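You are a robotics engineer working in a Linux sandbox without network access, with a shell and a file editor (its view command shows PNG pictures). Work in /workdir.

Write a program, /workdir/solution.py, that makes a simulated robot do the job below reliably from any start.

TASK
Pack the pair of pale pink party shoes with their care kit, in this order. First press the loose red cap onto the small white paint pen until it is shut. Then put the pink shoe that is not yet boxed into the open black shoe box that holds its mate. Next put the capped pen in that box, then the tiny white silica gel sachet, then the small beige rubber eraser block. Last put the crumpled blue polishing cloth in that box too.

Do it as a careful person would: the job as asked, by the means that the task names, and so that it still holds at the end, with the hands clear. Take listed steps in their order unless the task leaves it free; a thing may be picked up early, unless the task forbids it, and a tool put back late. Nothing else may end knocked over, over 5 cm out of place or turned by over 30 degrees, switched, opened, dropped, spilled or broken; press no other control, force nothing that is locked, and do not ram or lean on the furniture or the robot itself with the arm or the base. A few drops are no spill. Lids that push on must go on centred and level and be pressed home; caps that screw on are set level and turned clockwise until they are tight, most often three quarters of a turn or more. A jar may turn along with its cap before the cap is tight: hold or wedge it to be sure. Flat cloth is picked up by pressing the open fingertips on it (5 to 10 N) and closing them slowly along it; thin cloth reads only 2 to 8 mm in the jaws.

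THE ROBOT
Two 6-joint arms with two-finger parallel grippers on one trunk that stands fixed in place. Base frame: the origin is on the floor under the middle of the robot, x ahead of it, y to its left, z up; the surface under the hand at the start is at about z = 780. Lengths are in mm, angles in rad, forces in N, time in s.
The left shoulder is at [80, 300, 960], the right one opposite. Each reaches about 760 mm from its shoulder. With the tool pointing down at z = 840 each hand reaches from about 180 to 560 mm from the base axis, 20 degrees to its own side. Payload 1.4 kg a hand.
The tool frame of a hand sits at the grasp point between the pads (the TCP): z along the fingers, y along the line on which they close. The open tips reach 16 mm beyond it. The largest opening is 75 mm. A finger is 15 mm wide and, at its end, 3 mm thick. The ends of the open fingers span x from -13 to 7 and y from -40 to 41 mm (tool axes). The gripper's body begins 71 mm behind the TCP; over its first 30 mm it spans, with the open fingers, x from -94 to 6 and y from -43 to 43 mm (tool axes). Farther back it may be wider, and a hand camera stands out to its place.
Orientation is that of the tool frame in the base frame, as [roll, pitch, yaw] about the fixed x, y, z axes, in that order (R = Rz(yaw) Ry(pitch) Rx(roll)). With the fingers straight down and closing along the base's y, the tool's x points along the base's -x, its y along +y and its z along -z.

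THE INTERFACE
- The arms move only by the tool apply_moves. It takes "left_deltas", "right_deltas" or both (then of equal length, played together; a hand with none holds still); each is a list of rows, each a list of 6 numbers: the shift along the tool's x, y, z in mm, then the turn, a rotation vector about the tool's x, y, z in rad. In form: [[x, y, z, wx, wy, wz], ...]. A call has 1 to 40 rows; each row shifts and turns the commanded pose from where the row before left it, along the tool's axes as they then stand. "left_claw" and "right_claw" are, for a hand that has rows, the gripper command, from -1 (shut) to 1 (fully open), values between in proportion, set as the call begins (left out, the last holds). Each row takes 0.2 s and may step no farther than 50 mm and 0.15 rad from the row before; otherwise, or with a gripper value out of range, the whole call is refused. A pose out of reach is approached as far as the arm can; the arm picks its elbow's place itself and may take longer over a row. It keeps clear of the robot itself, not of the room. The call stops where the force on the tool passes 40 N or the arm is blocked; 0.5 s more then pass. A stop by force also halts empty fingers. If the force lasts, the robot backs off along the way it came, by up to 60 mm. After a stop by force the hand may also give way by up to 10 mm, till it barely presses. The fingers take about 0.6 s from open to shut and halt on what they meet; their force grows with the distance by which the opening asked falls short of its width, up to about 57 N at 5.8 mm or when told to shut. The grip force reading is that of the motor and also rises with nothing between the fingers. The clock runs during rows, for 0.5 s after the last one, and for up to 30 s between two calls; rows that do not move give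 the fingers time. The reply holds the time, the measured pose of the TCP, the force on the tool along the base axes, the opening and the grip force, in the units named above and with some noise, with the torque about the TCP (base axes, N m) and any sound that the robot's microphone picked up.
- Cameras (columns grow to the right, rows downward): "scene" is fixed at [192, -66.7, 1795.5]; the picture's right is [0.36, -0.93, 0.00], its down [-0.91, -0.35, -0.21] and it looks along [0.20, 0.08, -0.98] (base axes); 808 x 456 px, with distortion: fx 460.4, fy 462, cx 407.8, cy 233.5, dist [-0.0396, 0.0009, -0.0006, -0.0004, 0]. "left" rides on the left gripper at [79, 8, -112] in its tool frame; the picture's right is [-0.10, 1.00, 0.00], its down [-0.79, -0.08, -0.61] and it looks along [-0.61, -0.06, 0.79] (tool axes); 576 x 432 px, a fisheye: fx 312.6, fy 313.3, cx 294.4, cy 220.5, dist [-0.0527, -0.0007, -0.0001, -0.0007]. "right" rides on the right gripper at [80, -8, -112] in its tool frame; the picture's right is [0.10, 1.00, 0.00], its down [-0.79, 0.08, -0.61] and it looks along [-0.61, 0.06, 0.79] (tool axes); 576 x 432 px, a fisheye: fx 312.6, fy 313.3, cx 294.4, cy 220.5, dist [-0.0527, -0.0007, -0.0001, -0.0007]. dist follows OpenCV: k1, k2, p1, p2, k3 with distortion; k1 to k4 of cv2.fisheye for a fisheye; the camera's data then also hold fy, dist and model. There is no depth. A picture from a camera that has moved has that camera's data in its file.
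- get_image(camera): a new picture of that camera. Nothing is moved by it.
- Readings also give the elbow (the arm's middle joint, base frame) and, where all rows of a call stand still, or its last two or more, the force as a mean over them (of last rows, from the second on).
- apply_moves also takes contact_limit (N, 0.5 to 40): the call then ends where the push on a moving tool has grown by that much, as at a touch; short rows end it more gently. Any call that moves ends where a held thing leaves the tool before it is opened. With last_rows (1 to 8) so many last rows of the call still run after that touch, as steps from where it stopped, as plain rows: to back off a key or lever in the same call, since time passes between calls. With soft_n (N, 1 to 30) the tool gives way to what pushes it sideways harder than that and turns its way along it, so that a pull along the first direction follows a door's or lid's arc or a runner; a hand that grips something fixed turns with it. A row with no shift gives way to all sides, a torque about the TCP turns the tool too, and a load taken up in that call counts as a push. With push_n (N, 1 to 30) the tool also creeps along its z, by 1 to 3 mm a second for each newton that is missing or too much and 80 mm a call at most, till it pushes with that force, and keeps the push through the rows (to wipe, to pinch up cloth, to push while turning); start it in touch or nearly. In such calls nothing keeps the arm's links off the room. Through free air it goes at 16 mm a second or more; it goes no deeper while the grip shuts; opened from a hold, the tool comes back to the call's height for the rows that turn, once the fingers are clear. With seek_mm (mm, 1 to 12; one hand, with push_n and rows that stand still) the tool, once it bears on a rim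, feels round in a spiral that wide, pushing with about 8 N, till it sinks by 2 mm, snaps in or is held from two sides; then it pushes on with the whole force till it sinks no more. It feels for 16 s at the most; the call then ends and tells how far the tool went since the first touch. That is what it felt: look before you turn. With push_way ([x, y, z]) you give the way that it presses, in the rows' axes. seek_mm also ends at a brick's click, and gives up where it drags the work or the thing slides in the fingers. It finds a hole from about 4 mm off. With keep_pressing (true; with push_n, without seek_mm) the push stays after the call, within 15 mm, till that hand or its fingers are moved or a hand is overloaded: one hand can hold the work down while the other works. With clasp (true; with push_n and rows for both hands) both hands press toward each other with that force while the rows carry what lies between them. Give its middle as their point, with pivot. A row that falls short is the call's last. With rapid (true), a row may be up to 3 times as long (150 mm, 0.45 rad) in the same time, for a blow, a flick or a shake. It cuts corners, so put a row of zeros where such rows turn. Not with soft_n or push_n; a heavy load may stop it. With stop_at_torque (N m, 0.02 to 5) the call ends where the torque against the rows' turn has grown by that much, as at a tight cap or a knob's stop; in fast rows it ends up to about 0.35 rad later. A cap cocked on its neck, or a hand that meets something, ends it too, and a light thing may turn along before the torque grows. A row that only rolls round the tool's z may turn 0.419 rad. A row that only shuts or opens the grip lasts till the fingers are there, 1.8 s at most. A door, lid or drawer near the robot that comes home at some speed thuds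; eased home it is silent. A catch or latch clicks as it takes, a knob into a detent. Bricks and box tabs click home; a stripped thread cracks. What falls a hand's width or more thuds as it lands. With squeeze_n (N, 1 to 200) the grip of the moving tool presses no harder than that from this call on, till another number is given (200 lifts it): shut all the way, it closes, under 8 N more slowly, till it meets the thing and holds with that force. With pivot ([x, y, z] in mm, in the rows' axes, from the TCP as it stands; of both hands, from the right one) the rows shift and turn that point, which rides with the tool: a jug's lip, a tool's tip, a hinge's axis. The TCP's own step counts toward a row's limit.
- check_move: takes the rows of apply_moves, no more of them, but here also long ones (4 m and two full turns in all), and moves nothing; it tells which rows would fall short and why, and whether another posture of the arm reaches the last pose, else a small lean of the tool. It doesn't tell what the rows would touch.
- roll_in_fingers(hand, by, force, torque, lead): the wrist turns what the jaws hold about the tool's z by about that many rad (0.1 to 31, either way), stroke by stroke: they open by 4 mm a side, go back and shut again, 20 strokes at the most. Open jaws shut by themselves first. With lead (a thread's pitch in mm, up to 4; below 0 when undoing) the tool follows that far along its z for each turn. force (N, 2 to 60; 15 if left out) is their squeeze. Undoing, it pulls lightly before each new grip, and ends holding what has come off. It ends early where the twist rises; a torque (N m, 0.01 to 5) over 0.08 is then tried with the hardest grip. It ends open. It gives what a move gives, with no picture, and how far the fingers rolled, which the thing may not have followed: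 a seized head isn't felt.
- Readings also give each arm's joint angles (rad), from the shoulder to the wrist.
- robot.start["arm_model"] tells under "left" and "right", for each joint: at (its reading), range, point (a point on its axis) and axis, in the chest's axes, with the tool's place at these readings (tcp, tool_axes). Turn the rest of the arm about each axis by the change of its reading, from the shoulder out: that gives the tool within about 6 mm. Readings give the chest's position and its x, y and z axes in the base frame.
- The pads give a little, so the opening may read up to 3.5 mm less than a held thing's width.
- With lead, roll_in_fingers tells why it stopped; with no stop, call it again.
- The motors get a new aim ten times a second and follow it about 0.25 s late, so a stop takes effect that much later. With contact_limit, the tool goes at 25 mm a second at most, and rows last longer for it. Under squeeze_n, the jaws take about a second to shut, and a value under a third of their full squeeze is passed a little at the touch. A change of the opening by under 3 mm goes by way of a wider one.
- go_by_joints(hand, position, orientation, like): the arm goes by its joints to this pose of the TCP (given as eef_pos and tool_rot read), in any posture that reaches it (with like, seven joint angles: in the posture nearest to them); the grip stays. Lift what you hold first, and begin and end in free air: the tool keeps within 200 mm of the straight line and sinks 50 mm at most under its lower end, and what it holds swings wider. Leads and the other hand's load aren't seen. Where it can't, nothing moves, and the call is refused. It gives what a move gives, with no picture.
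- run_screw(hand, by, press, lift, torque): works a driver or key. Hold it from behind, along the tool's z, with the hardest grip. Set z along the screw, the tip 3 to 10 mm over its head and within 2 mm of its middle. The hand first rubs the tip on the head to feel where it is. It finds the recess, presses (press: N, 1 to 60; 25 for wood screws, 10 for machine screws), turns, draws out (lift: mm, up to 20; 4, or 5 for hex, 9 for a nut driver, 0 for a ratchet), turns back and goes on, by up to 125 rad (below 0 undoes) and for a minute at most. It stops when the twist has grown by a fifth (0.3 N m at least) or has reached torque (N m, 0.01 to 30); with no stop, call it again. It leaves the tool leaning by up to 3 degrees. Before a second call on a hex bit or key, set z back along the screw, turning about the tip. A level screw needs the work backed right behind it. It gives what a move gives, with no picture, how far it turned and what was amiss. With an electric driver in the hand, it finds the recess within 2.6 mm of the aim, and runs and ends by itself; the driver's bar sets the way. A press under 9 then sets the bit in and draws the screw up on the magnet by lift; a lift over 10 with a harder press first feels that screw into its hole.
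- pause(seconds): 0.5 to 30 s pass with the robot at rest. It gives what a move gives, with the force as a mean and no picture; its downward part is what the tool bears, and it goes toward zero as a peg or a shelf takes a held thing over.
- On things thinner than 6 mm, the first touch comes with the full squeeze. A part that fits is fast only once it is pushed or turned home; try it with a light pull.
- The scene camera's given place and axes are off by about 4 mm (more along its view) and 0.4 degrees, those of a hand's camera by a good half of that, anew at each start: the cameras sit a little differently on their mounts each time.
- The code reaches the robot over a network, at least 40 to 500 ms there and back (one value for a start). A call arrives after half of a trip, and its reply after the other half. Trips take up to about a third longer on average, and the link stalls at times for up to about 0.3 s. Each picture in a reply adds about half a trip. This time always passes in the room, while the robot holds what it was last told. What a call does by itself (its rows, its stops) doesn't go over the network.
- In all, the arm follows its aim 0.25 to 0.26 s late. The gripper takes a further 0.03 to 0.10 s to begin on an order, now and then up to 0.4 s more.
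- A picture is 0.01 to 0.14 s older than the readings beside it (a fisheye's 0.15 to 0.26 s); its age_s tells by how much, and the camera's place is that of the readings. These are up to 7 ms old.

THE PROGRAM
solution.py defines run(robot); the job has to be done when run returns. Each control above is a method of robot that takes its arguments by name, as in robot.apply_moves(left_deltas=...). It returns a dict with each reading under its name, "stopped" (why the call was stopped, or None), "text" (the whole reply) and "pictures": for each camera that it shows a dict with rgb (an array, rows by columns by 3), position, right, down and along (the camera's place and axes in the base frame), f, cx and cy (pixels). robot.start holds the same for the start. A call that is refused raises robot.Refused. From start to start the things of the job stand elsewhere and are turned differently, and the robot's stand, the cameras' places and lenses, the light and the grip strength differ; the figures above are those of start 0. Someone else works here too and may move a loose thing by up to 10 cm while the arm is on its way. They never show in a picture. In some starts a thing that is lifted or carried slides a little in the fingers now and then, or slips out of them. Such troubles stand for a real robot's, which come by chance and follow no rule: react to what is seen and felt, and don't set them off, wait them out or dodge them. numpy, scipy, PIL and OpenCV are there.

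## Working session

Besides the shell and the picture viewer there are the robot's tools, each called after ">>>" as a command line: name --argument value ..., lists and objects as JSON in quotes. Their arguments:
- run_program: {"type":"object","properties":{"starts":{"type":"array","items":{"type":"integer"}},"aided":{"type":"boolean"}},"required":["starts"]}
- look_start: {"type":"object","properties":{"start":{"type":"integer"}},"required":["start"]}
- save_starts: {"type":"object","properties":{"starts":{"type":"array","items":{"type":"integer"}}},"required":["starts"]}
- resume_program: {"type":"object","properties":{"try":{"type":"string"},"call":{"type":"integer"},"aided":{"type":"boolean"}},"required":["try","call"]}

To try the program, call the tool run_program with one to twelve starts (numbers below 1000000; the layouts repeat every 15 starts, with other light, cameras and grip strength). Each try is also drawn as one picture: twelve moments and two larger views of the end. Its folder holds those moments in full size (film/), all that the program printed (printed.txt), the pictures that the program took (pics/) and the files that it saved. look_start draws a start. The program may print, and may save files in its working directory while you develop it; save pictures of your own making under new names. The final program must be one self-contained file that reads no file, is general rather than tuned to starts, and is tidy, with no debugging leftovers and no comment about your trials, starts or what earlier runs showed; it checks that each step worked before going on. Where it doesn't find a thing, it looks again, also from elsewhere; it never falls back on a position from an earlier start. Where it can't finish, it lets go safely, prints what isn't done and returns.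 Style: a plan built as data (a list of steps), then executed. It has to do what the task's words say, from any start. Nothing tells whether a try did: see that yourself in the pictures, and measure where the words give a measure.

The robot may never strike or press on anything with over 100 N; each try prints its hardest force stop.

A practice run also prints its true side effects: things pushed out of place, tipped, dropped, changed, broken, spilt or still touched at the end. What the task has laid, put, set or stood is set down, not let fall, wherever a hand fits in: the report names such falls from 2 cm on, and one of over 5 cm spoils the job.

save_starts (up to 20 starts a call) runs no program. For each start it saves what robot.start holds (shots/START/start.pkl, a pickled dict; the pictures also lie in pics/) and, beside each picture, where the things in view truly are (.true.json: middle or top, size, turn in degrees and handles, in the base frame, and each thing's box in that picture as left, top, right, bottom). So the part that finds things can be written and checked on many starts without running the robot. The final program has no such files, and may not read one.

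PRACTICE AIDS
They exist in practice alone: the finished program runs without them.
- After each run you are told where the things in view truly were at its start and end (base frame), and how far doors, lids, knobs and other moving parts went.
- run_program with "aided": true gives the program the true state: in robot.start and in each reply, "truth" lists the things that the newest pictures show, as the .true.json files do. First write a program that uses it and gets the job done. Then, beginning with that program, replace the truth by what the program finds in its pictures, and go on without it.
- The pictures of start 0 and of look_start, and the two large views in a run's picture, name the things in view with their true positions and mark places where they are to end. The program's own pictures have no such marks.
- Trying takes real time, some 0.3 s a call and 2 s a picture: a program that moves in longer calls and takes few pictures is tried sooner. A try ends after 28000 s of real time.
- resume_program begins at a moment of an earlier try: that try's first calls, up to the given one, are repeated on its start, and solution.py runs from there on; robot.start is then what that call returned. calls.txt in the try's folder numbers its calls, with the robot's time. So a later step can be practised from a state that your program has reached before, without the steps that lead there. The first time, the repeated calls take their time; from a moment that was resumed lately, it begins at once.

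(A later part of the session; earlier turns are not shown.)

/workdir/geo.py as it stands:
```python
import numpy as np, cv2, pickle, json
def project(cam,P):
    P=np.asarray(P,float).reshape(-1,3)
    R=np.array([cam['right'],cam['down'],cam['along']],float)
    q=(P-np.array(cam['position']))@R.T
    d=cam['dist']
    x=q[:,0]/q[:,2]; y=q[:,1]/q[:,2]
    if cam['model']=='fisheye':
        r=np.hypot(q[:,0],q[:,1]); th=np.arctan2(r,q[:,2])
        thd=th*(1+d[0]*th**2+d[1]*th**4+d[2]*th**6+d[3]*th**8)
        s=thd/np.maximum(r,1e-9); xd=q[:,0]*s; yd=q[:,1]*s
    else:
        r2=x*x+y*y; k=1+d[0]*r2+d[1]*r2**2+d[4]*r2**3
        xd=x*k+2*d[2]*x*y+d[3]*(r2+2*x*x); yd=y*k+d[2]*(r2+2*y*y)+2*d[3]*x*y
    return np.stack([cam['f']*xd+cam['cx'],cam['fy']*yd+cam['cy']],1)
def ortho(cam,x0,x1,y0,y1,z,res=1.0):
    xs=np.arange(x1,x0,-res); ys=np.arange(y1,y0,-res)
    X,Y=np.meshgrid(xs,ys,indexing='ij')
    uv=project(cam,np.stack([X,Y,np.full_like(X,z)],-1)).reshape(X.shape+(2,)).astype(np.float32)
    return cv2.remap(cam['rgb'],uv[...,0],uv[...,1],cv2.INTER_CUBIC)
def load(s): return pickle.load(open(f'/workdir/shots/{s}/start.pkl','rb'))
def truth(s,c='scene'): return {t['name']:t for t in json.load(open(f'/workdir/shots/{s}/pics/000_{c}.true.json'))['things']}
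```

View /workdir/view/o0.png

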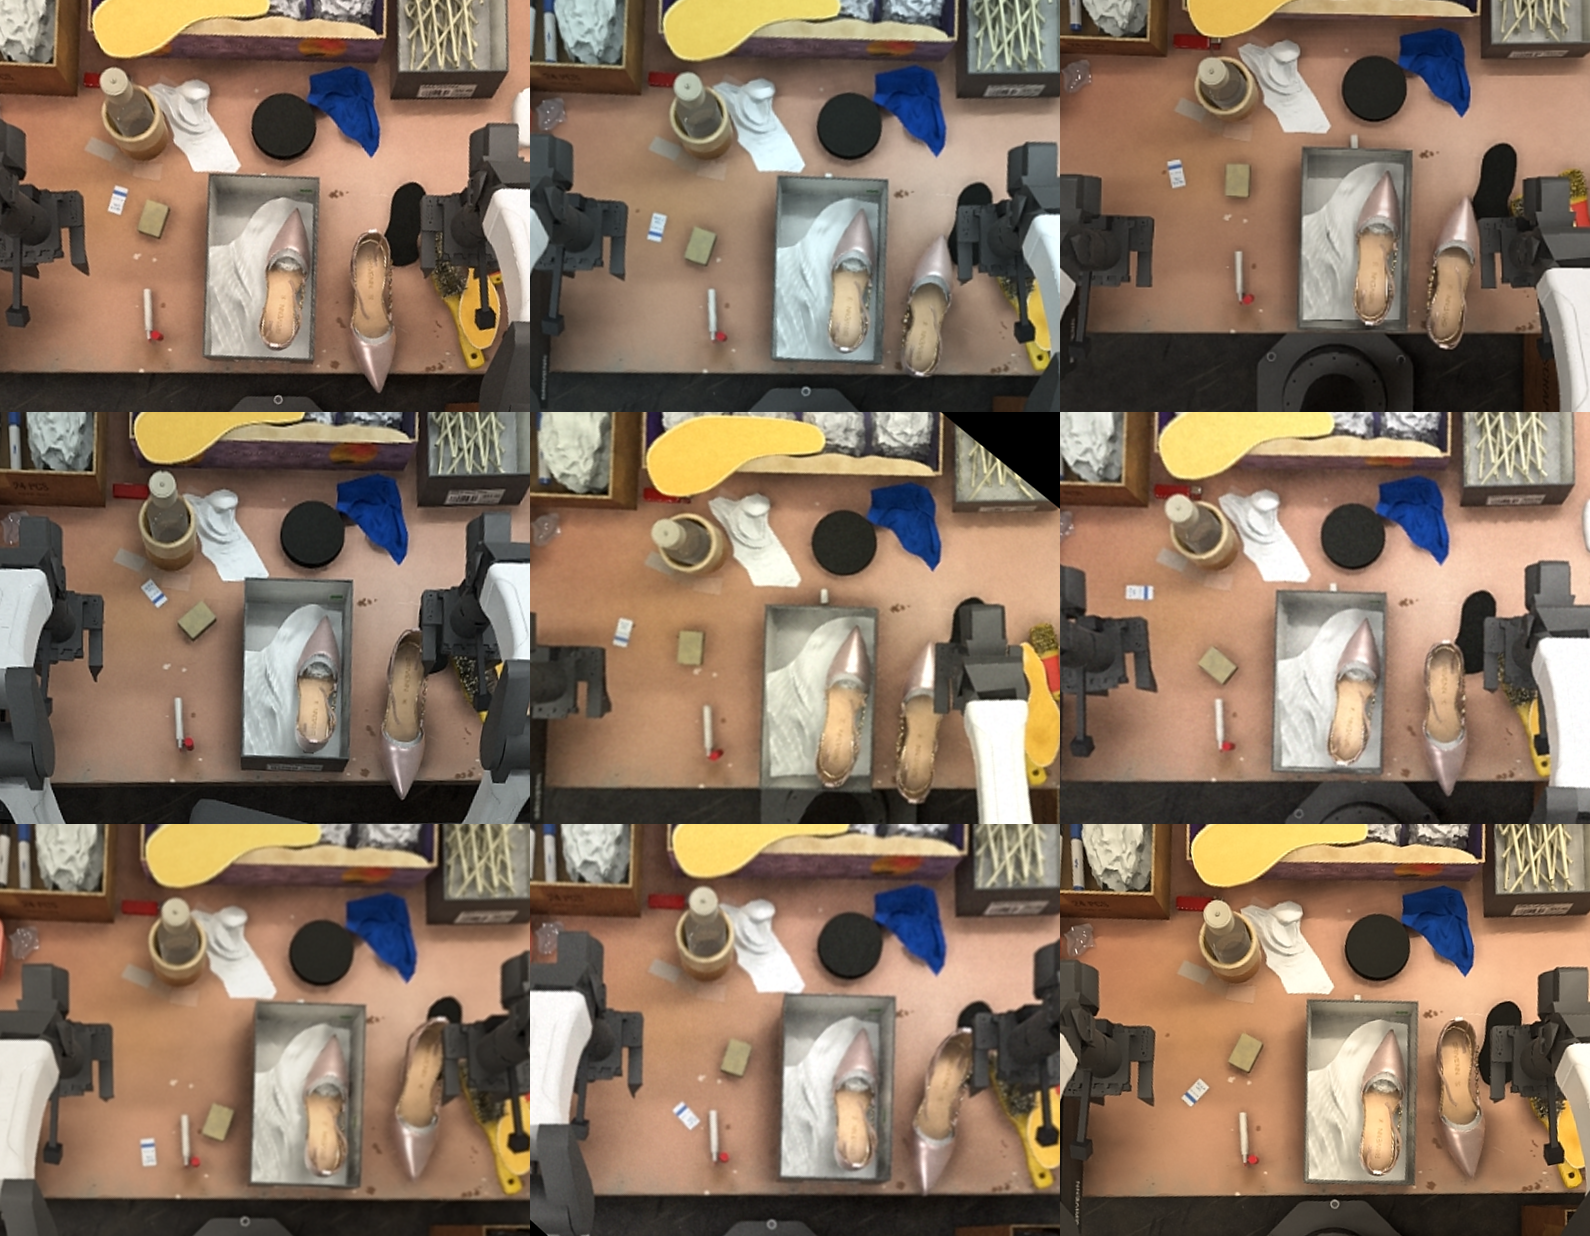

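View /workdir/view/o1.png

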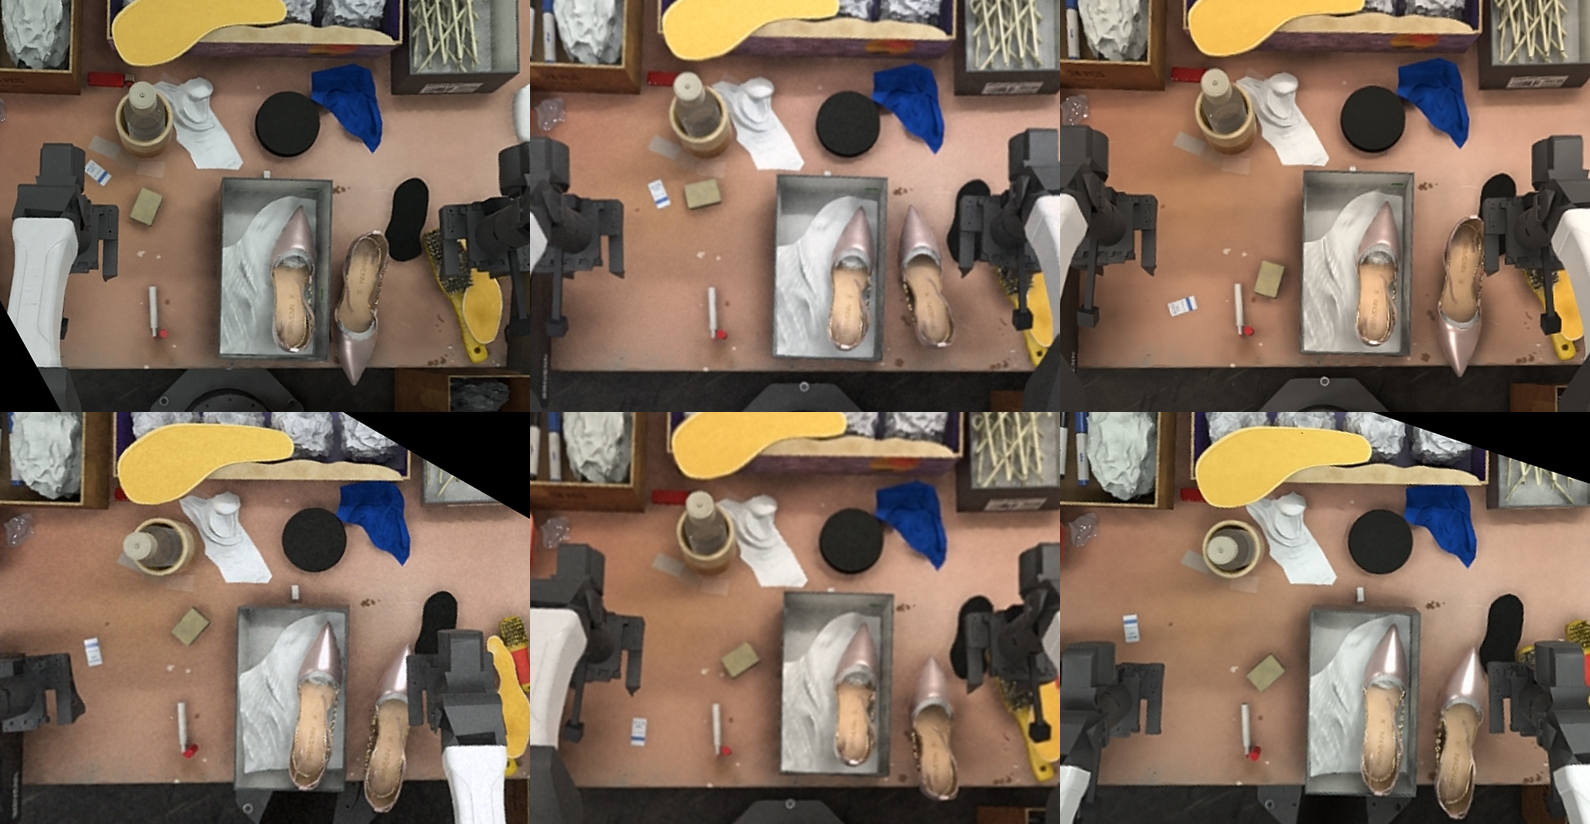

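View /workdir/view/l.png

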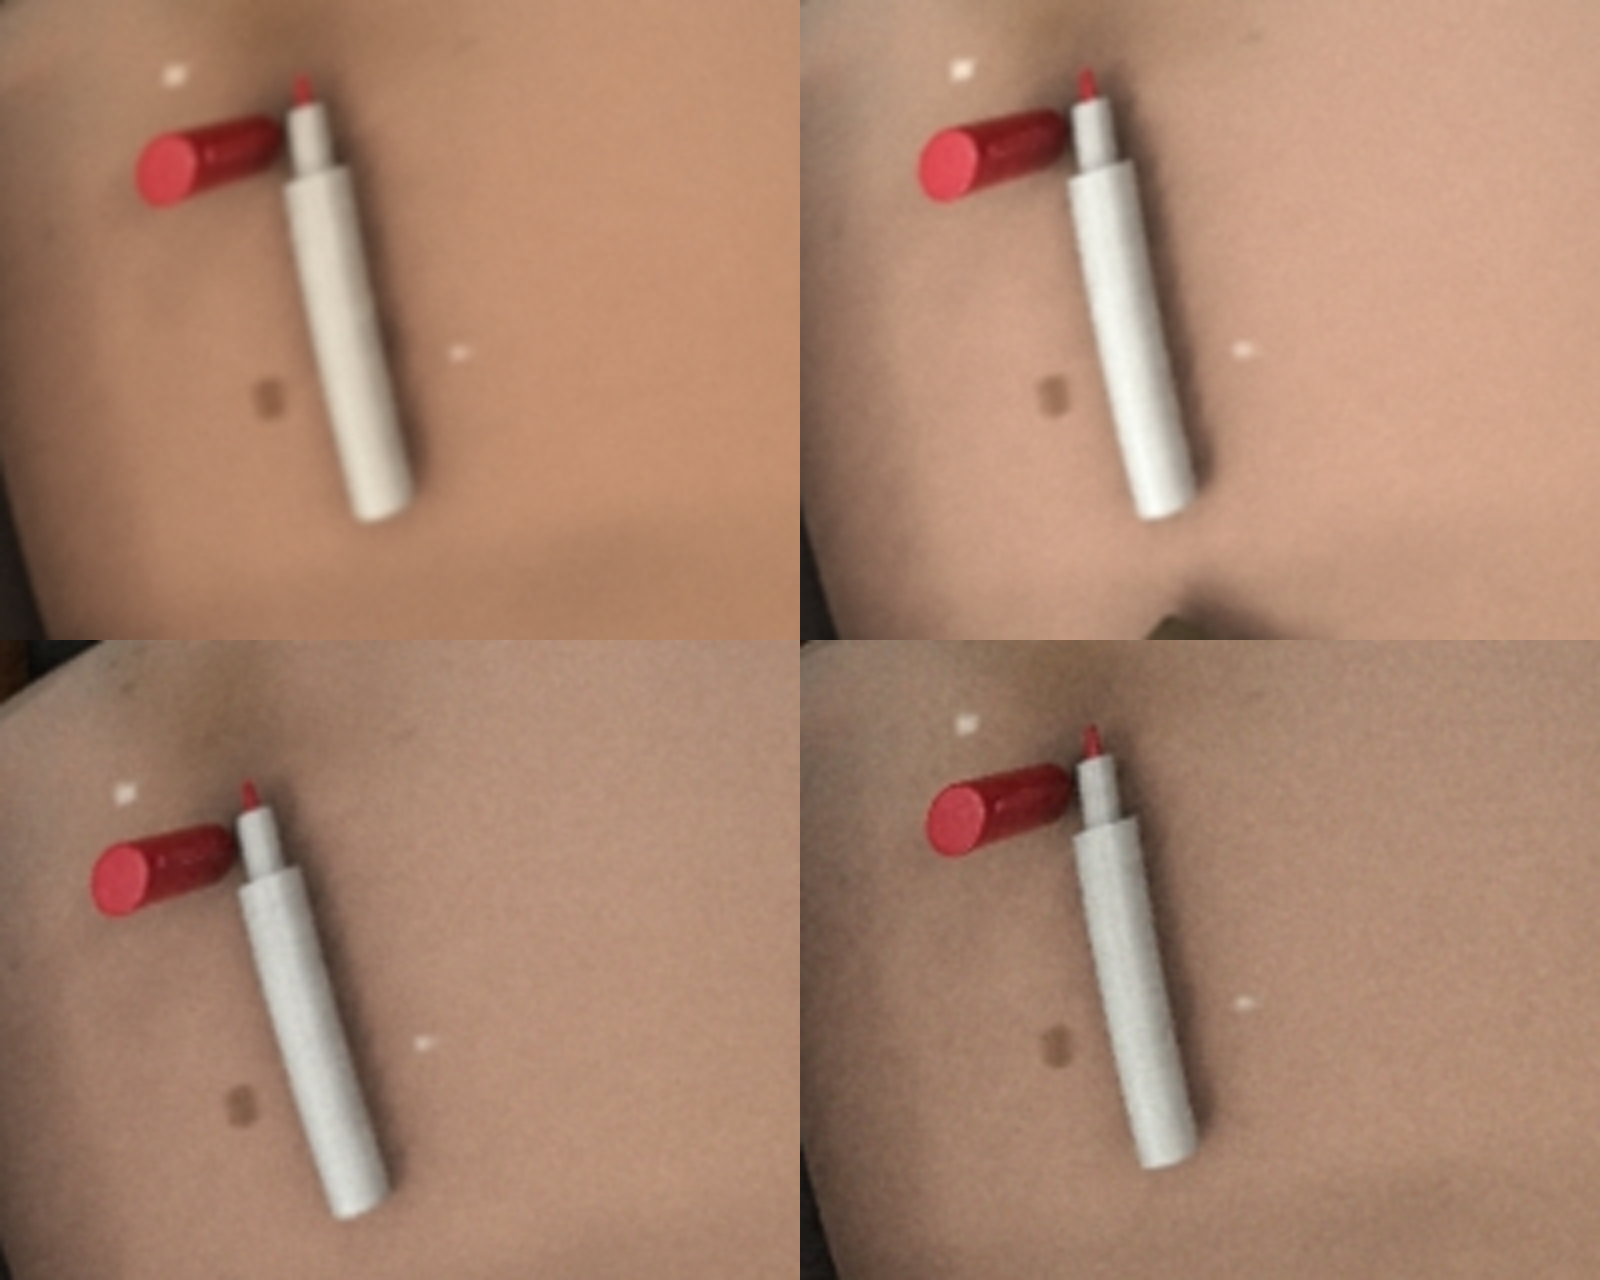

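```bash
cd /workdir; cat > solution.py <<'E'
import numpy as np, time, os, sys
from scipy.spatial.transform import Rotation as Rot
def show(tag,r):
    print(tag, r['text'].replace('\n',' | '))
    print('   pics',list(r.get('pictures',{}).keys()), [k for k in r.keys()])
def run(robot):
    print(os.getcwd(), sys.path, os.listdir('.'), [a for a in dir(robot) if not a.startswith('_')], os.cpu_count())
    try: print(os.listdir('/workdir'))
    except Exception as e: print(e)
    z=[0]*6
    r=robot.apply_moves(left_deltas=[z]*2); show('still',r)
    r=robot.apply_moves(left_deltas=[[0,0,-25,0,0,0]]*4,right_deltas=[[0,0,-25,0,0,0]]*4); show('up100',r)
    r=robot.apply_moves(left_deltas=[z]*2); show('still',r)
    for i in range(4):
        r=robot.apply_moves(left_deltas=[[0,-1,0,0,0,0]]); print(r['t'],r['left_eef_pos'],r['left_tool_rot'],r['left_force'])
    for i in range(6):
        r=robot.apply_moves(left_deltas=[[0,1,0,0,0,0]]); print(r['t'],r['left_eef_pos'],r['left_tool_rot'],r['left_force'])
    for i in range(5):
        r=robot.apply_moves(left_deltas=[[0,0,1,0,0,0]]); print(r['t'],r['left_eef_pos'],r['left_tool_rot'],r['left_force'])
    for i in range(8):
        r=robot.apply_moves(left_deltas=[[0,0,-1,0,0,0]]); print(r['t'],r['left_eef_pos'],r['left_tool_rot'],r['left_force'])
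    r=robot.get_image(camera='left'); show('img',r); print(r.get('truth'))
    r=robot.get_image(camera='right'); show('img',r)
    r=robot.check_move(left_deltas=[[-300,0,0,0,0,0]]); print(r)
    r=robot.go_by_joints(hand='left',position=[350,140,900],orientation=[3.1416,0,3.1416]); show('gbj',r)
    r=robot.get_image(camera='left');print(r.get('truth'))
    r=robot.go_by_joints(hand='right',position=[400,-60,1000],orientation=[3.1416,0,3.1416]); show('gbj',r)
    r=robot.get_image(camera='right');print(r.get('truth'))
    r=robot.get_image(camera='scene')
    r=robot.pause(seconds=1); show('pause',r)
E
```

```text
(no output)
```

>>> run_program --starts '[1]' --aided true

```text
start 1: the program crashed; ended at 22 s after 32 calls; force stops 0; side effects: none; picture: runs/002_start1/film.png
truly, at the start (base frame, mm): paint pen middle [345.0, 138.0, 786.0], turned -88.0 degrees; right party shoe middle [365.0, -221.0, 834.0], turned -103.0 degrees; open shoe box top [411.0, -57.0, 783.0], turned -92.0 degrees; silica gel sachet middle [495.0, 233.0, 781.0], turned -103.0 degrees; crepe eraser middle [462.0, 158.0, 788.0], turned -18.0 degrees; polishing cloth middle [700.0, -207.0, 788.0], its own corners [[702.0, -128.0, 803.0], [617.0, -239.0, 781.0], [664.0, -252.0, 791.0], [763.0, -201.0, 799.0]], 94% lying open; shoe brush middle [372.0, -378.0, 796.0], turned 20.0 degrees; hollow toe form middle [417.0, -233.0, 801.0], turned -103.0 degrees; ankle strap middle [295.0, -227.0, 841.0]; pink right shoe ankle chain middle [328.0, -181.0, 827.0], turned to 0.0 degrees (shut -70.0, open 70.0); foam half insole middle [503.0, -296.0, 784.0], its own corners [[454.0, -263.0, 784.0], [434.0, -300.0, 784.0], [555.0, -331.0, 784.0], [569.0, -293.0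, 784.0]], 100% lying open; worn insole middle [398.0, -413.0, 790.0], its own corners [[316.0, -395.0, 793.0], [298.0, -439.0, 790.0], [489.0, -403.0, 791.0], [494.0, -385.0, 786.0]], 100% lying open; short end of the ankle strap middle [270.0, -186.0, 866.0]; suede brush middle [464.0, -436.0, 790.0], turned 16.0 degrees; pink left shoe ankle chain middle [355.0, -119.0, 831.0], turned to 0.0 degrees (shut -70.0, open 70.0); ankle strap middle [336.0, -109.0, 847.0]
truly, at the end (base frame, mm): paint pen middle [345.0, 138.0, 786.0], turned -88.0 degrees; right party shoe middle [365.0, -221.0, 834.0], turned -103.0 degrees; open shoe box top [411.0, -57.0, 783.0], turned -92.0 degrees; silica gel sachet middle [495.0, 233.0, 781.0], turned -103.0 degrees; crepe eraser middle [462.0, 158.0, 788.0], turned -18.0 degrees; polishing cloth middle [700.0, -207.0, 788.0], its own corners [[702.0, -128.0, 803.0], [617.0, -239.0, 781.0], [664.0, -252.0, 791.0], [763.0, -201.0, 799.0]], 94% lying open; pen cap middle [310.0, 121.0, 796.0], turned -90.0 degrees; ankle strap middle [295.0, -227.0, 841.0]; hollow toe form middle [417.0, -233.0, 801.0], turned -103.0 degrees; shoe brush middle [372.0, -378.0, 796.0], turned 20.0 degrees; short end of the ankle strap middle [270.0, -186.0, 866.0]; pink right shoe ankle chain middle [328.0, -181.0, 827.0], turned to 0.0 degrees (shut -70.0, open 70.0); short end of the ankle strap middle [306.0, -69.0, 870.0]; tissue paper middle [391.0, -53.0, 794.0], its own corners [[277.0, 28.0, 811.0], [274.0, -133.0, 784.0], [537.0, -140.0, 784.0], [448.0, 25.0, 843.0]], 94% lying open; shoe box middle [411.0, -57.0, 822.0], turned -92.0 degrees; foam half insole middle [503.0, -296.0, 784.0], its own corners [[454.0, -263.0, 784.0], [434.0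, -300.0, 784.0], [555.0, -331.0, 784.0], [569.0, -293.0, 784.0]], 100% lying open
truly, parts that move: pink right shoe ankle chain turns from -70 (shut) to 70 (open) degrees: 0 at the start, 0 to 0 on the way, 0 at the end; pink left shoe ankle chain turns from -70 (shut) to 70 (open) degrees: 0 at the start, 0 to 0 on the way, 0 at the end
foot_top_z': [780.0, 812.0]}, {'name': 'ankle strap', 'centre': [295.0, -227.0, 841.0], 'corners': [[364.0, -226.0, 798.0], [247.0, -198.0, 890.0], [247.0, -212.0, 883.0], [359.0, -229.0, 799.0]], 'top_z': 891.0}, {'name': 'hollow toe form', 'centre': [417.0, -233.0, 801.0], 'size': [67.0, 82.0, 32.0], 'yaw': -103.0, 'tilt': 1, 'foot_top_z': [785.0, 818.0]}, {'name': 'shoe brush', 'centre': [372.0, -378.0, 796.0], 'size': [239.0, 42.0, 33.0], 'yaw': 20.0, 'tilt': 0, 'foot_top_z': [780.0, 813.0]}, {'name': 'short end of the ankle strap', 'centre': [270.0, -186.0, 866.0], 'corners': [[294.0, -191.0, 839.0], [254.0, -185.0, 892.0], [250.0, -189.0, 890.0], [294.0, -191.0, 839.0]], 'top_z': 892.0}, {'name': 'pink right shoe ankle chain', 'centre': [328.0, -181.0, 827.0], 'moves': 'turns', 'axis': [0.8, -0.17, -0.57], 'pivot': [292.0, -173.0, 859.0], 'now': 0.0, 'shut_open': [-70.0, 70.0]}, {'name': 'short end of the ankle strap', 'centre': [306.0, -69.0, 870.0], 'corners': [[330.0, -72.0, 843.0], [330.0, -72.0, 843.0], [289.0, -70.0, 896.0], [286.0, -75.0, 894.0]], 'top_z': 896.0}, {'name': 'tissue paper', 'centre': [391.0, -53.0, 794.0], 'corners': [[537.0, -140.0, 784.0], [514.0, -41.0, 799.0], [277.0, 28.0, 811.0], [274.0, -133.0, 784.0]], 'top_z': 850.0, 'own_corners': [[277.0, 28.0, 811.0], [274.0, -133.0, 784.0], [537.0, -140.0, 784.0], [448.0, 25.0, 843.0]], 'lies_open': 0.94}, {'name': 'shoe box', 'centre': [411.0, -57.0, 822.0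], 'size': [174.0, 287.0, 84.0], 'yaw': -92.0, 'tilt': 0, 'foot_top_z': [780.0, 864.0]}, {'name': 'foam half insole', 'centre': [503.0, -296.0, 784.0], 'corners': [[565.0, -286.0, 784.0], [442.0, -267.0, 784.0], [442.0, -316.0, 784.0], [562.0, -327.0, 784.0]], 'top_z': 784.0, 'own_corners': [[454.0, -263.0, 784.0], [434.0, -300.0, 784.0], [555.0, -331.0, 784.0], [569.0, -293.0, 784.0]], 'lies_open': 1.0}]
Traceback (most recent call last):
  File "solution.py", line 27, in run
    r=robot.go_by_joints(hand='right',position=[400,-60,1000],orientation=[3.1416,0,3.1416]); show('gbj',r)
Refused: it found no way there; nothing moved
```

```bash
cd /workdir; ls -R runs | head -50; cut -c1-700 runs/002_start1/printed.txt; cat runs/002_start1/calls.txt | cut -c1-200 | head -50
```

```text
runs:
002_start1

runs/002_start1:
calls.txt
film
film.png
pics
printed.txt
solution.py

runs/002_start1/film:
00_0s.png
01_0s.png
02_6s.png
03_6s.png
04_11s.png
05_11s.png
06_16s.png
07_16s.png
08_22s.png
09_22s.png
10_22s.png
11_22s.png

runs/002_start1/pics:
000_left.json
000_left.png
000_right.json
000_right.png
000_scene.json
000_scene.png
030_left.json
030_left.png
031_right.json
031_right.png
035_left.json
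035_left.png
['geo.py', 'shots', 'solution.py', 'view', 'pics', 'start0', 'runs']
still t: 1.0 | left_eef_pos: [397.2, 299.1, 885.3] | left_tool_rot: [3.135, 0.002, 3.129] | left_force: [0.5, 0.4, 0.4] | left_mean force: [-0.11, -0.06, 0.3] | left_moment: [0.0, 0.02, -0.01] | left_gripper_width: 75.2 | left_gripper_force: 0.1 | left_joint angles: [0.007, 0.464, 0.0, 1.628, 1.045, 1.578, -0.005] | left_elbow: [198.0, 298.9, 1195.9] | right_eef_pos: [393.3, -299.6, 884.4] | right_tool_rot: [-3.134, -0.016, -3.131] | right_force: [-0.7, 1.0, -0.2] | right_mean force: [-0.06, -0.08, -0.04] | right_moment: [0.03, 0.04, -0.03] | right_gripper_width: 75.2 | right_gripper_force: 0.1 | right_joint angles: [0.005, 0.469, 0.0, 1.63, 1.059, 1.578, -0.005] | right_elbow: [198.9, -299.
   pics [] ['stopped', 'text', 't', 'left_eef_pos', 'left_tool_rot', 'left_force', 'left_mean force', 'left_moment', 'left_gripper_width', 'left_gripper_force', 'left_joint angles', 'left_elbow', 'right_eef_pos', 'right_tool_rot', 'right_force', 'right_mean force', 'right_moment', 'right_gripper_width', 'right_gripper_force', 'right_joint angles', 'right_elbow', "left joints allow a turn about the tool's z of", 'chest position', 'chest axes', 'truth', 'pictures']
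up100 t: 2.4 | left_eef_pos: [395.6, 298.1, 980.4] | left_tool_rot: [3.135, -0.014, 3.128] | left_force: [-2.3, 0.3, -2.7] | left_moment: [-0.01, -0.1, -0.04] | left_gripper_width: 75.2 | left_gripper_force: 0.2 | left_joint angles: [0.01, 0.436, 0.0, 1.292, 1.428, 1.578, -0.005] | left_elbow: [192.0, 299.1, 1198.9] | right_eef_pos: [394.4, -298.7, 979.8] | right_tool_rot: [-3.135, -0.028, -3.128] | right_force: [-1.1, -1.2, -3.5] | right_moment: [-0.02, -0.06, 0.05] | right_gripper_width: 75.2 | right_gripper_force: 0.0 | right_joint angles: [0.007, 0.445, 0.0, 1.285, 1.44, 1.578, -0.007] | right_elbow: [193.9, -298.9, 1198.1] | left joints allow a turn about the tool's z of: [2.094, -2.094
   pics [] ['stopped', 'text', 't', 'left_eef_pos', 'left_tool_rot', 'left_force', 'left_moment', 'left_gripper_width', 'left_gripper_force', 'left_joint angles', 'left_elbow', 'right_eef_pos', 'right_tool_rot', 'right_force', 'right_moment', 'right_gripper_width', 'right_gripper_force', 'right_joint angles', 'right_elbow', "left joints allow a turn about the tool's z of", "right joints allow a turn about the tool's z of", 'chest position', 'chest axes', 'truth', 'pictures']
still t: 3.3 | left_eef_pos: [395.7, 298.4, 980.5] | left_tool_rot: [3.135, -0.014, 3.128] | left_force: [0.1, 0.0, -2.3] | left_mean force: [-0.68, 0.26, -2.22] | left_moment: [0.0, -0.03, -0.05] | left_gripper_width: 75.2 | left_gripper_force: 0.1 | left_joint angles: [0.009, 0.436, 0.0, 1.292, 1.428, 1.578, -0.005] | left_elbow: [192.0, 299.1, 1198.9] | right_eef_pos: [394.6, -298.8, 979.8] | right_tool_rot: [-3.135, -0.026, -3.127] | right_force: [0.3, -1.0, -1.7] | right_mean force: [-0.19, -0.27, -1.52] | right_moment: [0.0, -0.06, 0.04] | right_gripper_width: 75.2 | right_gripper_force: 0.0 | right_joint angles: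 [0.007, 0.445, 0.0, 1.285, 1.44, 1.578, -0.007] | right_elbow: [193.9, -2
   pics [] ['stopped', 'text', 't', 'left_eef_pos', 'left_tool_rot', 'left_force', 'left_mean force', 'left_moment', 'left_gripper_width', 'left_gripper_force', 'left_joint angles', 'left_elbow', 'right_eef_pos', 'right_tool_rot', 'right_force', 'right_mean force', 'right_moment', 'right_gripper_width', 'right_gripper_force', 'right_joint angles', 'right_elbow', "left joints allow a turn about the tool's z of", 'chest position', 'chest axes', 'truth', 'pictures']
4.1 [395.9, 298.4, 980.5] [3.135, -0.014, 3.128] [0.4, -0.2, -1.7]
4.8 [396.1, 297.9, 980.7] [3.135, -0.012, 3.128] [-1.9, 1.2, -2.5]
5.6 [396.9, 296.9, 981.8] [3.134, -0.009, 3.128] [-1.2, 0.7, -1.3]
6.4 [397.0, 296.8, 981.8] [3.134, -0.009, 3.128] [-0.1, 1.2, -2.7]
7.1 [397.0, 296.7, 981.9] [3.134, -0.007, 3.128] [0.3, 0.3, -1.6]
7.9 [397.1, 297.0, 981.9] [3.135, -0.007, 3.129] [0.1, 0.6, -0.3]
8.7 [397.3, 298.2, 981.7] [3.135, -0.007, 3.133] [-0.4, -0.6, -1.6]
9.4 [397.3, 298.0, 981.7] [3.135, -0.007, 3.131] [2.3, -0.6, 0.2]
10.2 [397.1, 298.2, 981.8] [3.135, -0.009, 3.133] [0.7, 0.4, -0.5]
11.0 [397.2, 298.7, 981.8] [3.135, -0.007, 3.131] [3.1, -0.7, 0.6]
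11.8 [397.3, 298.9, 981.8] [3.135, -0.007, 3.131] [4.7, -1.8, 1.0]
12.5 [396.9, 299.1, 980.8] [3.135, -0.007, 3.131] [4.2, -0.8, 0.4]
13.3 [396.9, 299.2, 980.8] [3.135, -0.009, 3.131] [2.2, -0.9, 0.0]
14.0 [397.6, 299.1, 980.7] [3.135, -0.005, 3.131] [2.5, -0.9, 1.1]
14.8 [398.3, 299.2, 980.4] [3.134, -0.002, 3.131] [3.4, 0.2, 1.3]
15.5 [398.1, 299.5, 979.9] [3.134, -0.004, 3.131] [2.8, -0.9, 1.2]
16.3 [398.0, 299.5, 980.0] [3.134, -0.004, 3.131] [3.4, -0.3, 0.9]
17.1 [397.8, 299.5, 980.0] [3.134, -0.005, 3.131] [-0.4, -0.6, -0.1]
17.8 [397.9, 299.8, 980.0] [3.134, -0.004, 3.131] [0.6, -0.4, -0.1]
18.6 [396.6, 299.7, 980.4] [3.134, -0.009, 3.131] [-0.7, 0.4, -2.5]
19.4 [396.7, 299.5, 981.9] [3.134, -0.009, 3.131] [-5.5, -0.9, -3.4]
20.1 [397.2, 299.4, 983.4] [3.134, -0.007, 3.131] [-2.1, -0.8, -2.1]
20.9 [397.3, 299.7, 985.2] [3.135, -0.005, 3.132] [-1.7, 0.4, -1.8]
img taken
   pics ['left'] ['stopped', 'text', 'taken', 'truth', 'pictures']
[{'name': 'paint pen', 'centre': [345.0, 138.0, 786.0], 'size': [12.0, 12.0, 91.0], 'yaw': -88.0, 'tilt': 90, 'foot_top_z': [779.0, 793.0]}, {'name': 'right party shoe', 'centre': [365.0, -221.0, 834.0], 'size': [76.0, 247.0, 108.0], 'yaw': -103.0, 'tilt': 0, 'foot_top_z': [780.0, 888.0]}, {'name': 'open shoe box', 'top': [411.0, -57.0, 783.0], 'size': [166.0, 279.0], 'yaw': -92.0}, {'name': 'silica gel sachet', 'centre': [495.0, 233.0, 781.0], 'size': [23.0, 46.0, 3.0], 'yaw': -103.0, 'tilt': 0, 'foot_top_z': [780.0, 783.0]}, {'name': 'crepe eraser', 'centre': [462.0, 158.0, 788.0], 'size': [56.0, 40.0, 16.0], 'yaw': -18.0, 'tilt': 0, 'foot_top_z': [780.0, 796.0]}, {'name': 'polishing cloth
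img taken
   pics ['right'] ['stopped', 'text', 'taken', 'truth', 'pictures']
{'stopped': None, 'text': 'left hand would fall short: row 1 (row 1: joint 4 at its end (1 is at the shoulder); short by 261.0 mm and 0.0 rad; no clear posture reaches the last pose from here)', 'left hand would fall short': 'row 1 (row 1: joint 4 at its end (1 is at the shoulder); short by 261.0 mm and 0.0 rad; no clear posture reaches the last pose from here)', 'truth': [{'name': 'paint pen', 'centre': [345.0, 138.0, 786.0], 'size': [12.0, 12.0, 91.0], 'yaw': -88.0, 'tilt': 90, 'foot_top_z': [779.0, 793.0]}, {'name': 'right party shoe', 'centre': [365.0, -221.0, 834.0], 'size': [76.0, 247.0, 108.0], 'yaw': -103.0, 'tilt': 0, 'foot_top_z': [780.0, 888.0]}, {'name': 'open shoe box', 'top': [
gbj t: 22.2 | left_eef_pos: [351.1, 138.5, 897.5] | left_tool_rot: [3.14, -0.005, 3.138] | left_force: [2.8, -0.8, 0.6] | left_moment: [-0.02, 0.05, -0.06] | left_gripper_width: 75.2 | left_gripper_force: 0.1 | left_joint angles: [0.449, 0.426, 0.0, 1.637, 1.084, 1.569, 0.445] | left_elbow: [176.1, 244.1, 1199.8] | right_eef_pos: [395.1, -299.0, 980.9] | right_tool_rot: [-3.135, -0.023, -3.128] | right_force: [2.5, 0.9, -0.5] | right_moment: [-0.01, -0.02, 0.03] | right_gripper_width: 75.2 | right_gripper_force: 0.1 | right_joint angles: [0.007, 0.443, 0.0, 1.281, 1.44, 1.578, -0.005] | right_elbow: [193.0, -298.9, 1199.0] | chest position: [0.1, 0.1, 959.9] | chest axes: [[1.0, 0.0, 0.0], [
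   pics [] ['stopped', 'text', 't', 'left_eef_pos', 'left_tool_rot', 'left_force', 'left_moment', 'left_gripper_width', 'left_gripper_force', 'left_joint angles', 'left_elbow', 'right_eef_pos', 'right_tool_rot', 'right_force', 'right_moment', 'right_gripper_width', 'right_gripper_force', 'right_joint angles', 'right_elbow', 'chest position', 'chest axes', 'truth', 'pictures']
[{'name': 'paint pen', 'centre': [345.0, 138.0, 786.0], 'size': [12.0, 12.0, 91.0], 'yaw': -88.0, 'tilt': 90, 'foot_top_z': [779.0, 793.0]}, {'name': 'right party shoe', 'centre': [365.0, -221.0, 834.0], 'size': [76.0, 247.0, 108.0], 'yaw': -103.0, 'tilt': 0, 'foot_top_z': [780.0, 888.0]}, {'name': 'open shoe box', 'top': [411.0, -57.0, 783.0], 'size': [166.0, 279.0], 'yaw': -92.0}, {'name': 'silica gel sachet', 'centre': [495.0, 233.0, 781.0], 'size': [23.0, 46.0, 3.0], 'yaw': -103.0, 'tilt': 0, 'foot_top_z': [780.0, 783.0]}, {'name': 'crepe eraser', 'centre': [462.0, 158.0, 788.0], 'size': [56.0, 40.0, 16.0], 'yaw': -18.0, 'tilt': 0, 'foot_top_z': [780.0, 796.0]}, {'name': 'polishing cloth
Traceback (most recent call last):
  File "solution.py", line 27, in run
    r=robot.go_by_joints(hand='right',position=[400,-60,1000],orientation=[3.1416,0,3.1416]); show('gbj',r)
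Refused: it found no way there; nothing moved
1 1.0 s apply_moves
2 2.4 s apply_moves
3 3.3 s apply_moves
4 4.1 s apply_moves
5 4.8 s apply_moves
6 5.6 s apply_moves
7 6.4 s apply_moves
8 7.1 s apply_moves
9 7.9 s apply_moves
10 8.7 s apply_moves
11 9.4 s apply_moves
12 10.2 s apply_moves
13 11.0 s apply_moves
14 11.8 s apply_moves
15 12.5 s apply_moves
16 13.3 s apply_moves
17 14.0 s apply_moves
18 14.8 s apply_moves
19 15.5 s apply_moves
20 16.3 s apply_moves
21 17.1 s apply_moves
22 17.8 s apply_moves
23 18.6 s apply_moves
24 19.4 s apply_moves
25 20.1 s apply_moves
26 20.9 s apply_moves
27 20.9 s get_image
28 21.0 s get_image
29 21.1 s check_move
30 22.2 s go_by_joints
31 22.2 s get_image
```

```bash
cd /workdir; python3 -c "
import cv2,numpy as np
ims=[cv2.imread(f'runs/002_start1/pics/{n}.png') for n in ('030_left','031_right','035_left','000_right')]
cv2.imwrite('view/a.png',cv2.resize(np.vstack([np.hstack(ims[:2]),np.hstack(ims[2:])]),None,fx=1.4,fy=1.4,interpolation=cv2.INTER_CUBIC))
"; cat runs/002_start1/pics/035_left.json
```

```text
{"position": [272.8, 146.9, 1010.6], "right": [0.1017, 0.9948, -0.0006], "down": [0.7903, -0.0804, 0.6075], "along": [0.6043, -0.0623, -0.7944], "f": 312.6, "cx": 294.4, "cy": 220.5, "fy": 313.3, "dist": [-0.0527, -0.0007, -0.0001, -0.0007], "model": "fisheye", "age_s": 0.257}
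```

View /workdir/view/a.png

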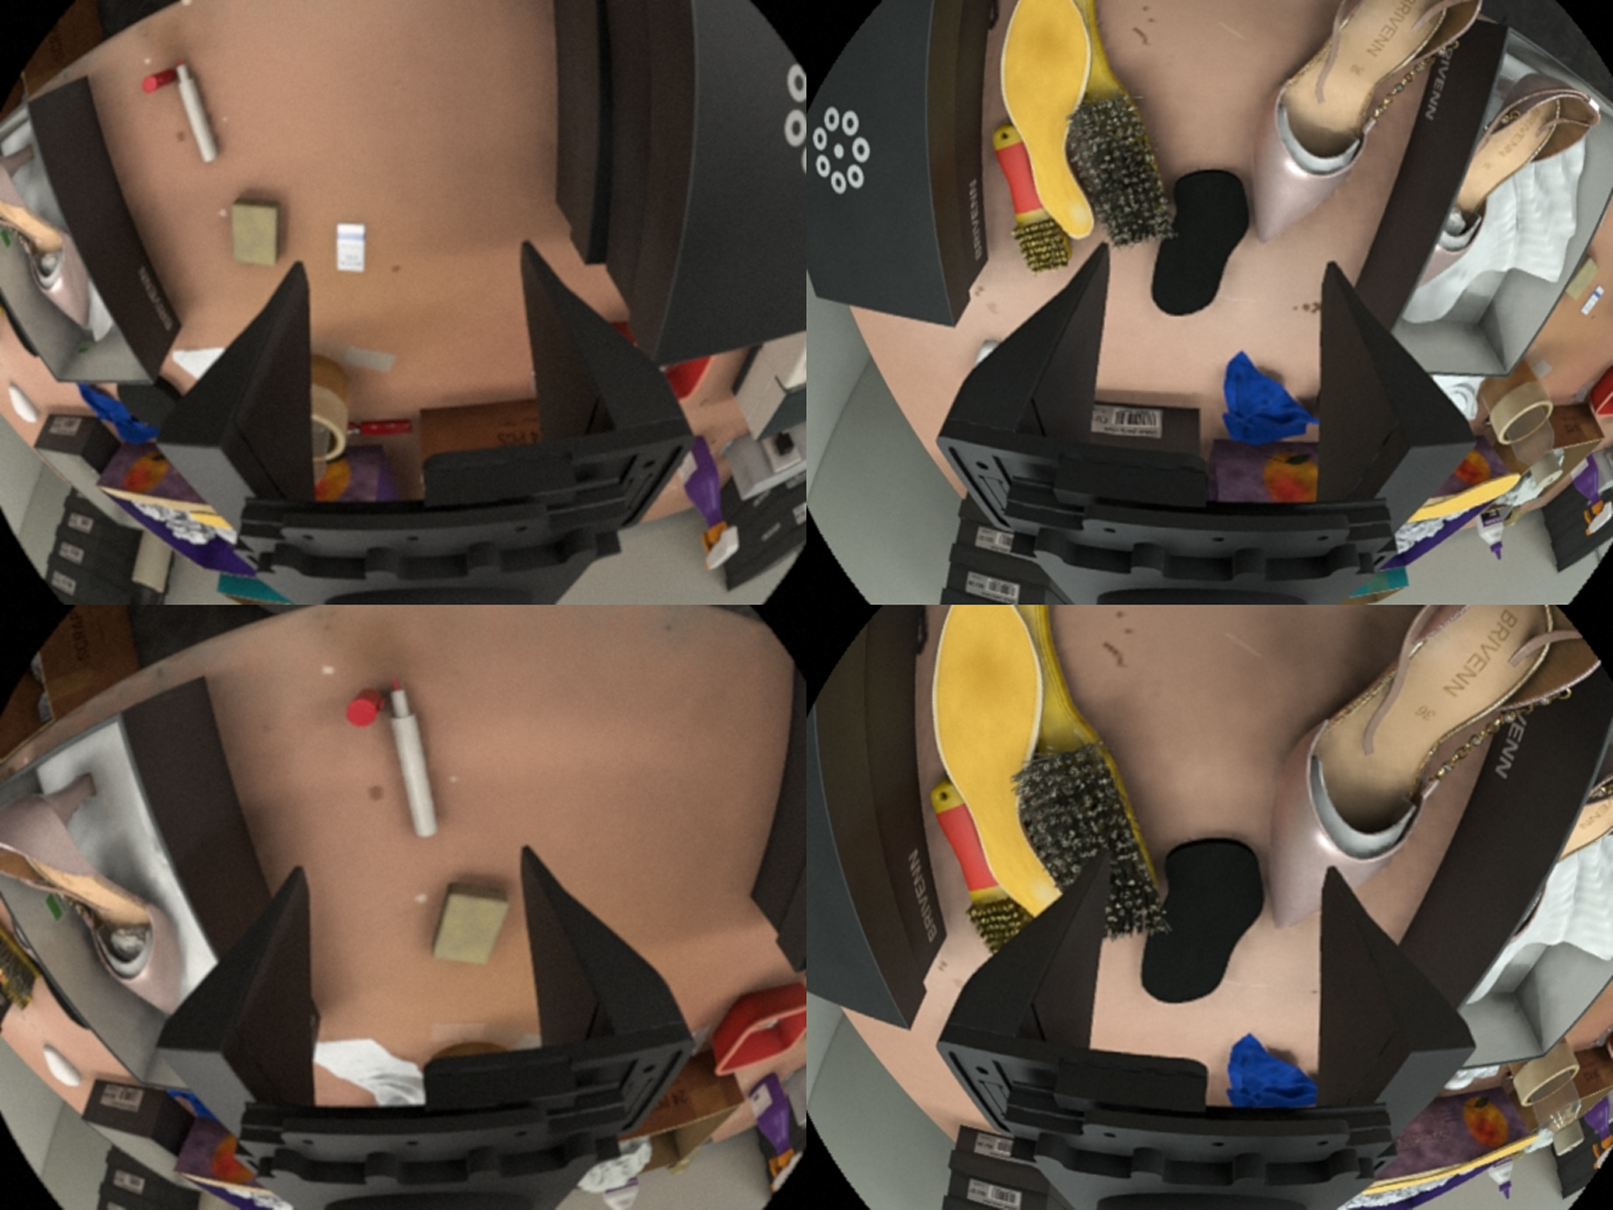

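View /workdir/runs/002_start1/film.png

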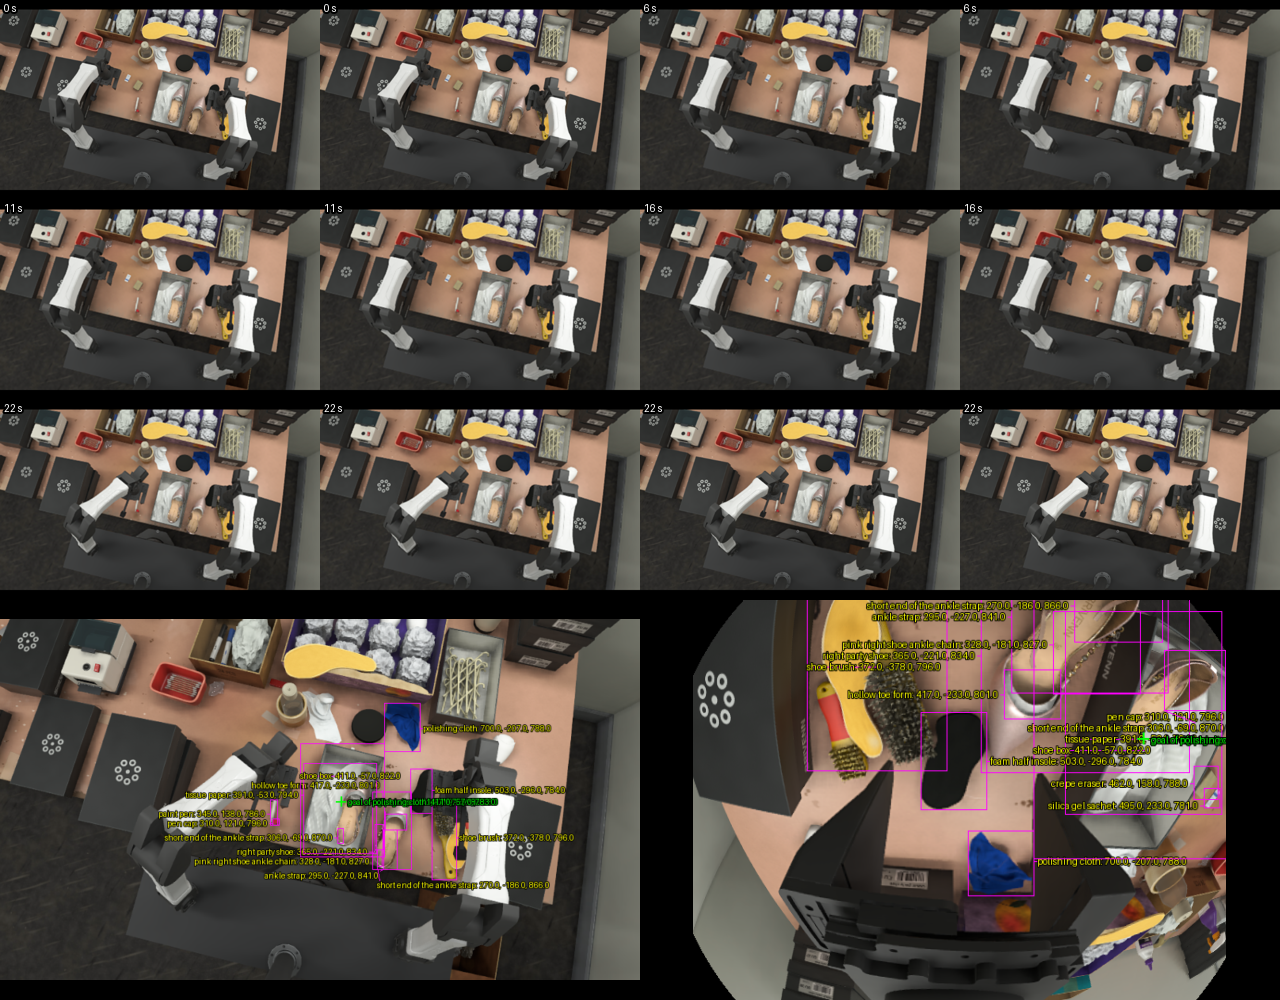

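```bash
cd /workdir; cat >> geo.py <<'E'
def loadpic(path):
    c=json.load(open(path+'.json')); c['rgb']=cv2.imread(path+'.png')[...,::-1].copy()
    for k in ('position','right','down','along','dist'): c[k]=np.array(c[k],float)
    return c
def corners(t):
    a=np.radians(t['yaw']); sx,sy,sz=t['size']; c=np.array(t['centre'])
    ex=np.array([np.cos(a),np.sin(a),0]); ey=np.array([-np.sin(a),np.cos(a),0])
    return np.array([c+i*sx/2*ex+j*sy/2*ey+[0,0,sz/2] for i,j in((1,1),(1,-1),(-1,-1),(-1,1))])
def overlay(cam,T,sc=1.5):
    im=cv2.resize(cam['rgb'][...,::-1].copy(),None,fx=sc,fy=sc,interpolation=cv2.INTER_CUBIC)
    def pl(P,closed=True,col=(0,255,0)):
        P=np.array(P,float)
        if closed: P=np.vstack([P,P[:1]])
        Q=np.vstack([np.linspace(P[i],P[i+1],12) for i in range(len(P)-1)])
        cv2.polylines(im,[(((project(cam,Q)+.5)*sc-.5)*16).astype(np.int32)],False,col,1,cv2.LINE_AA,4)
    for n in('silica gel sachet','crepe eraser'):
        if n in T: pl(corners(T[n]))
    p=np.array(T['paint pen']['centre']); d=np.array([np.cos(.035),np.sin(.035),0])*45.5
    pl([p-d,p+d],False)
    b=T['open shoe box']; pl(corners(dict(centre=[b['top'][0],b['top'][1],822],size=[174,287,84],yaw=-92)))
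    return im
E
python3 -c "
from geo import *
ims=[overlay(load(s)['pictures']['left'],truth(s),1.3)[:400,:520] for s in (0,1,2,3,4,9,10,15,16)]
cv2.imwrite('view/a.png',np.vstack([np.hstack(ims[k:k+3]) for k in (0,3,6)]))
ims=[overlay(loadpic('runs/002_start1/pics/'+n),truth(1),1.3) for n in ('030_left','031_right','035_left','000_right')]
cv2.imwrite('view/b.png',np.vstack([np.hstack(ims[k:k+2]) for k in (0,2)]))
"
```

```text
(no output)
```

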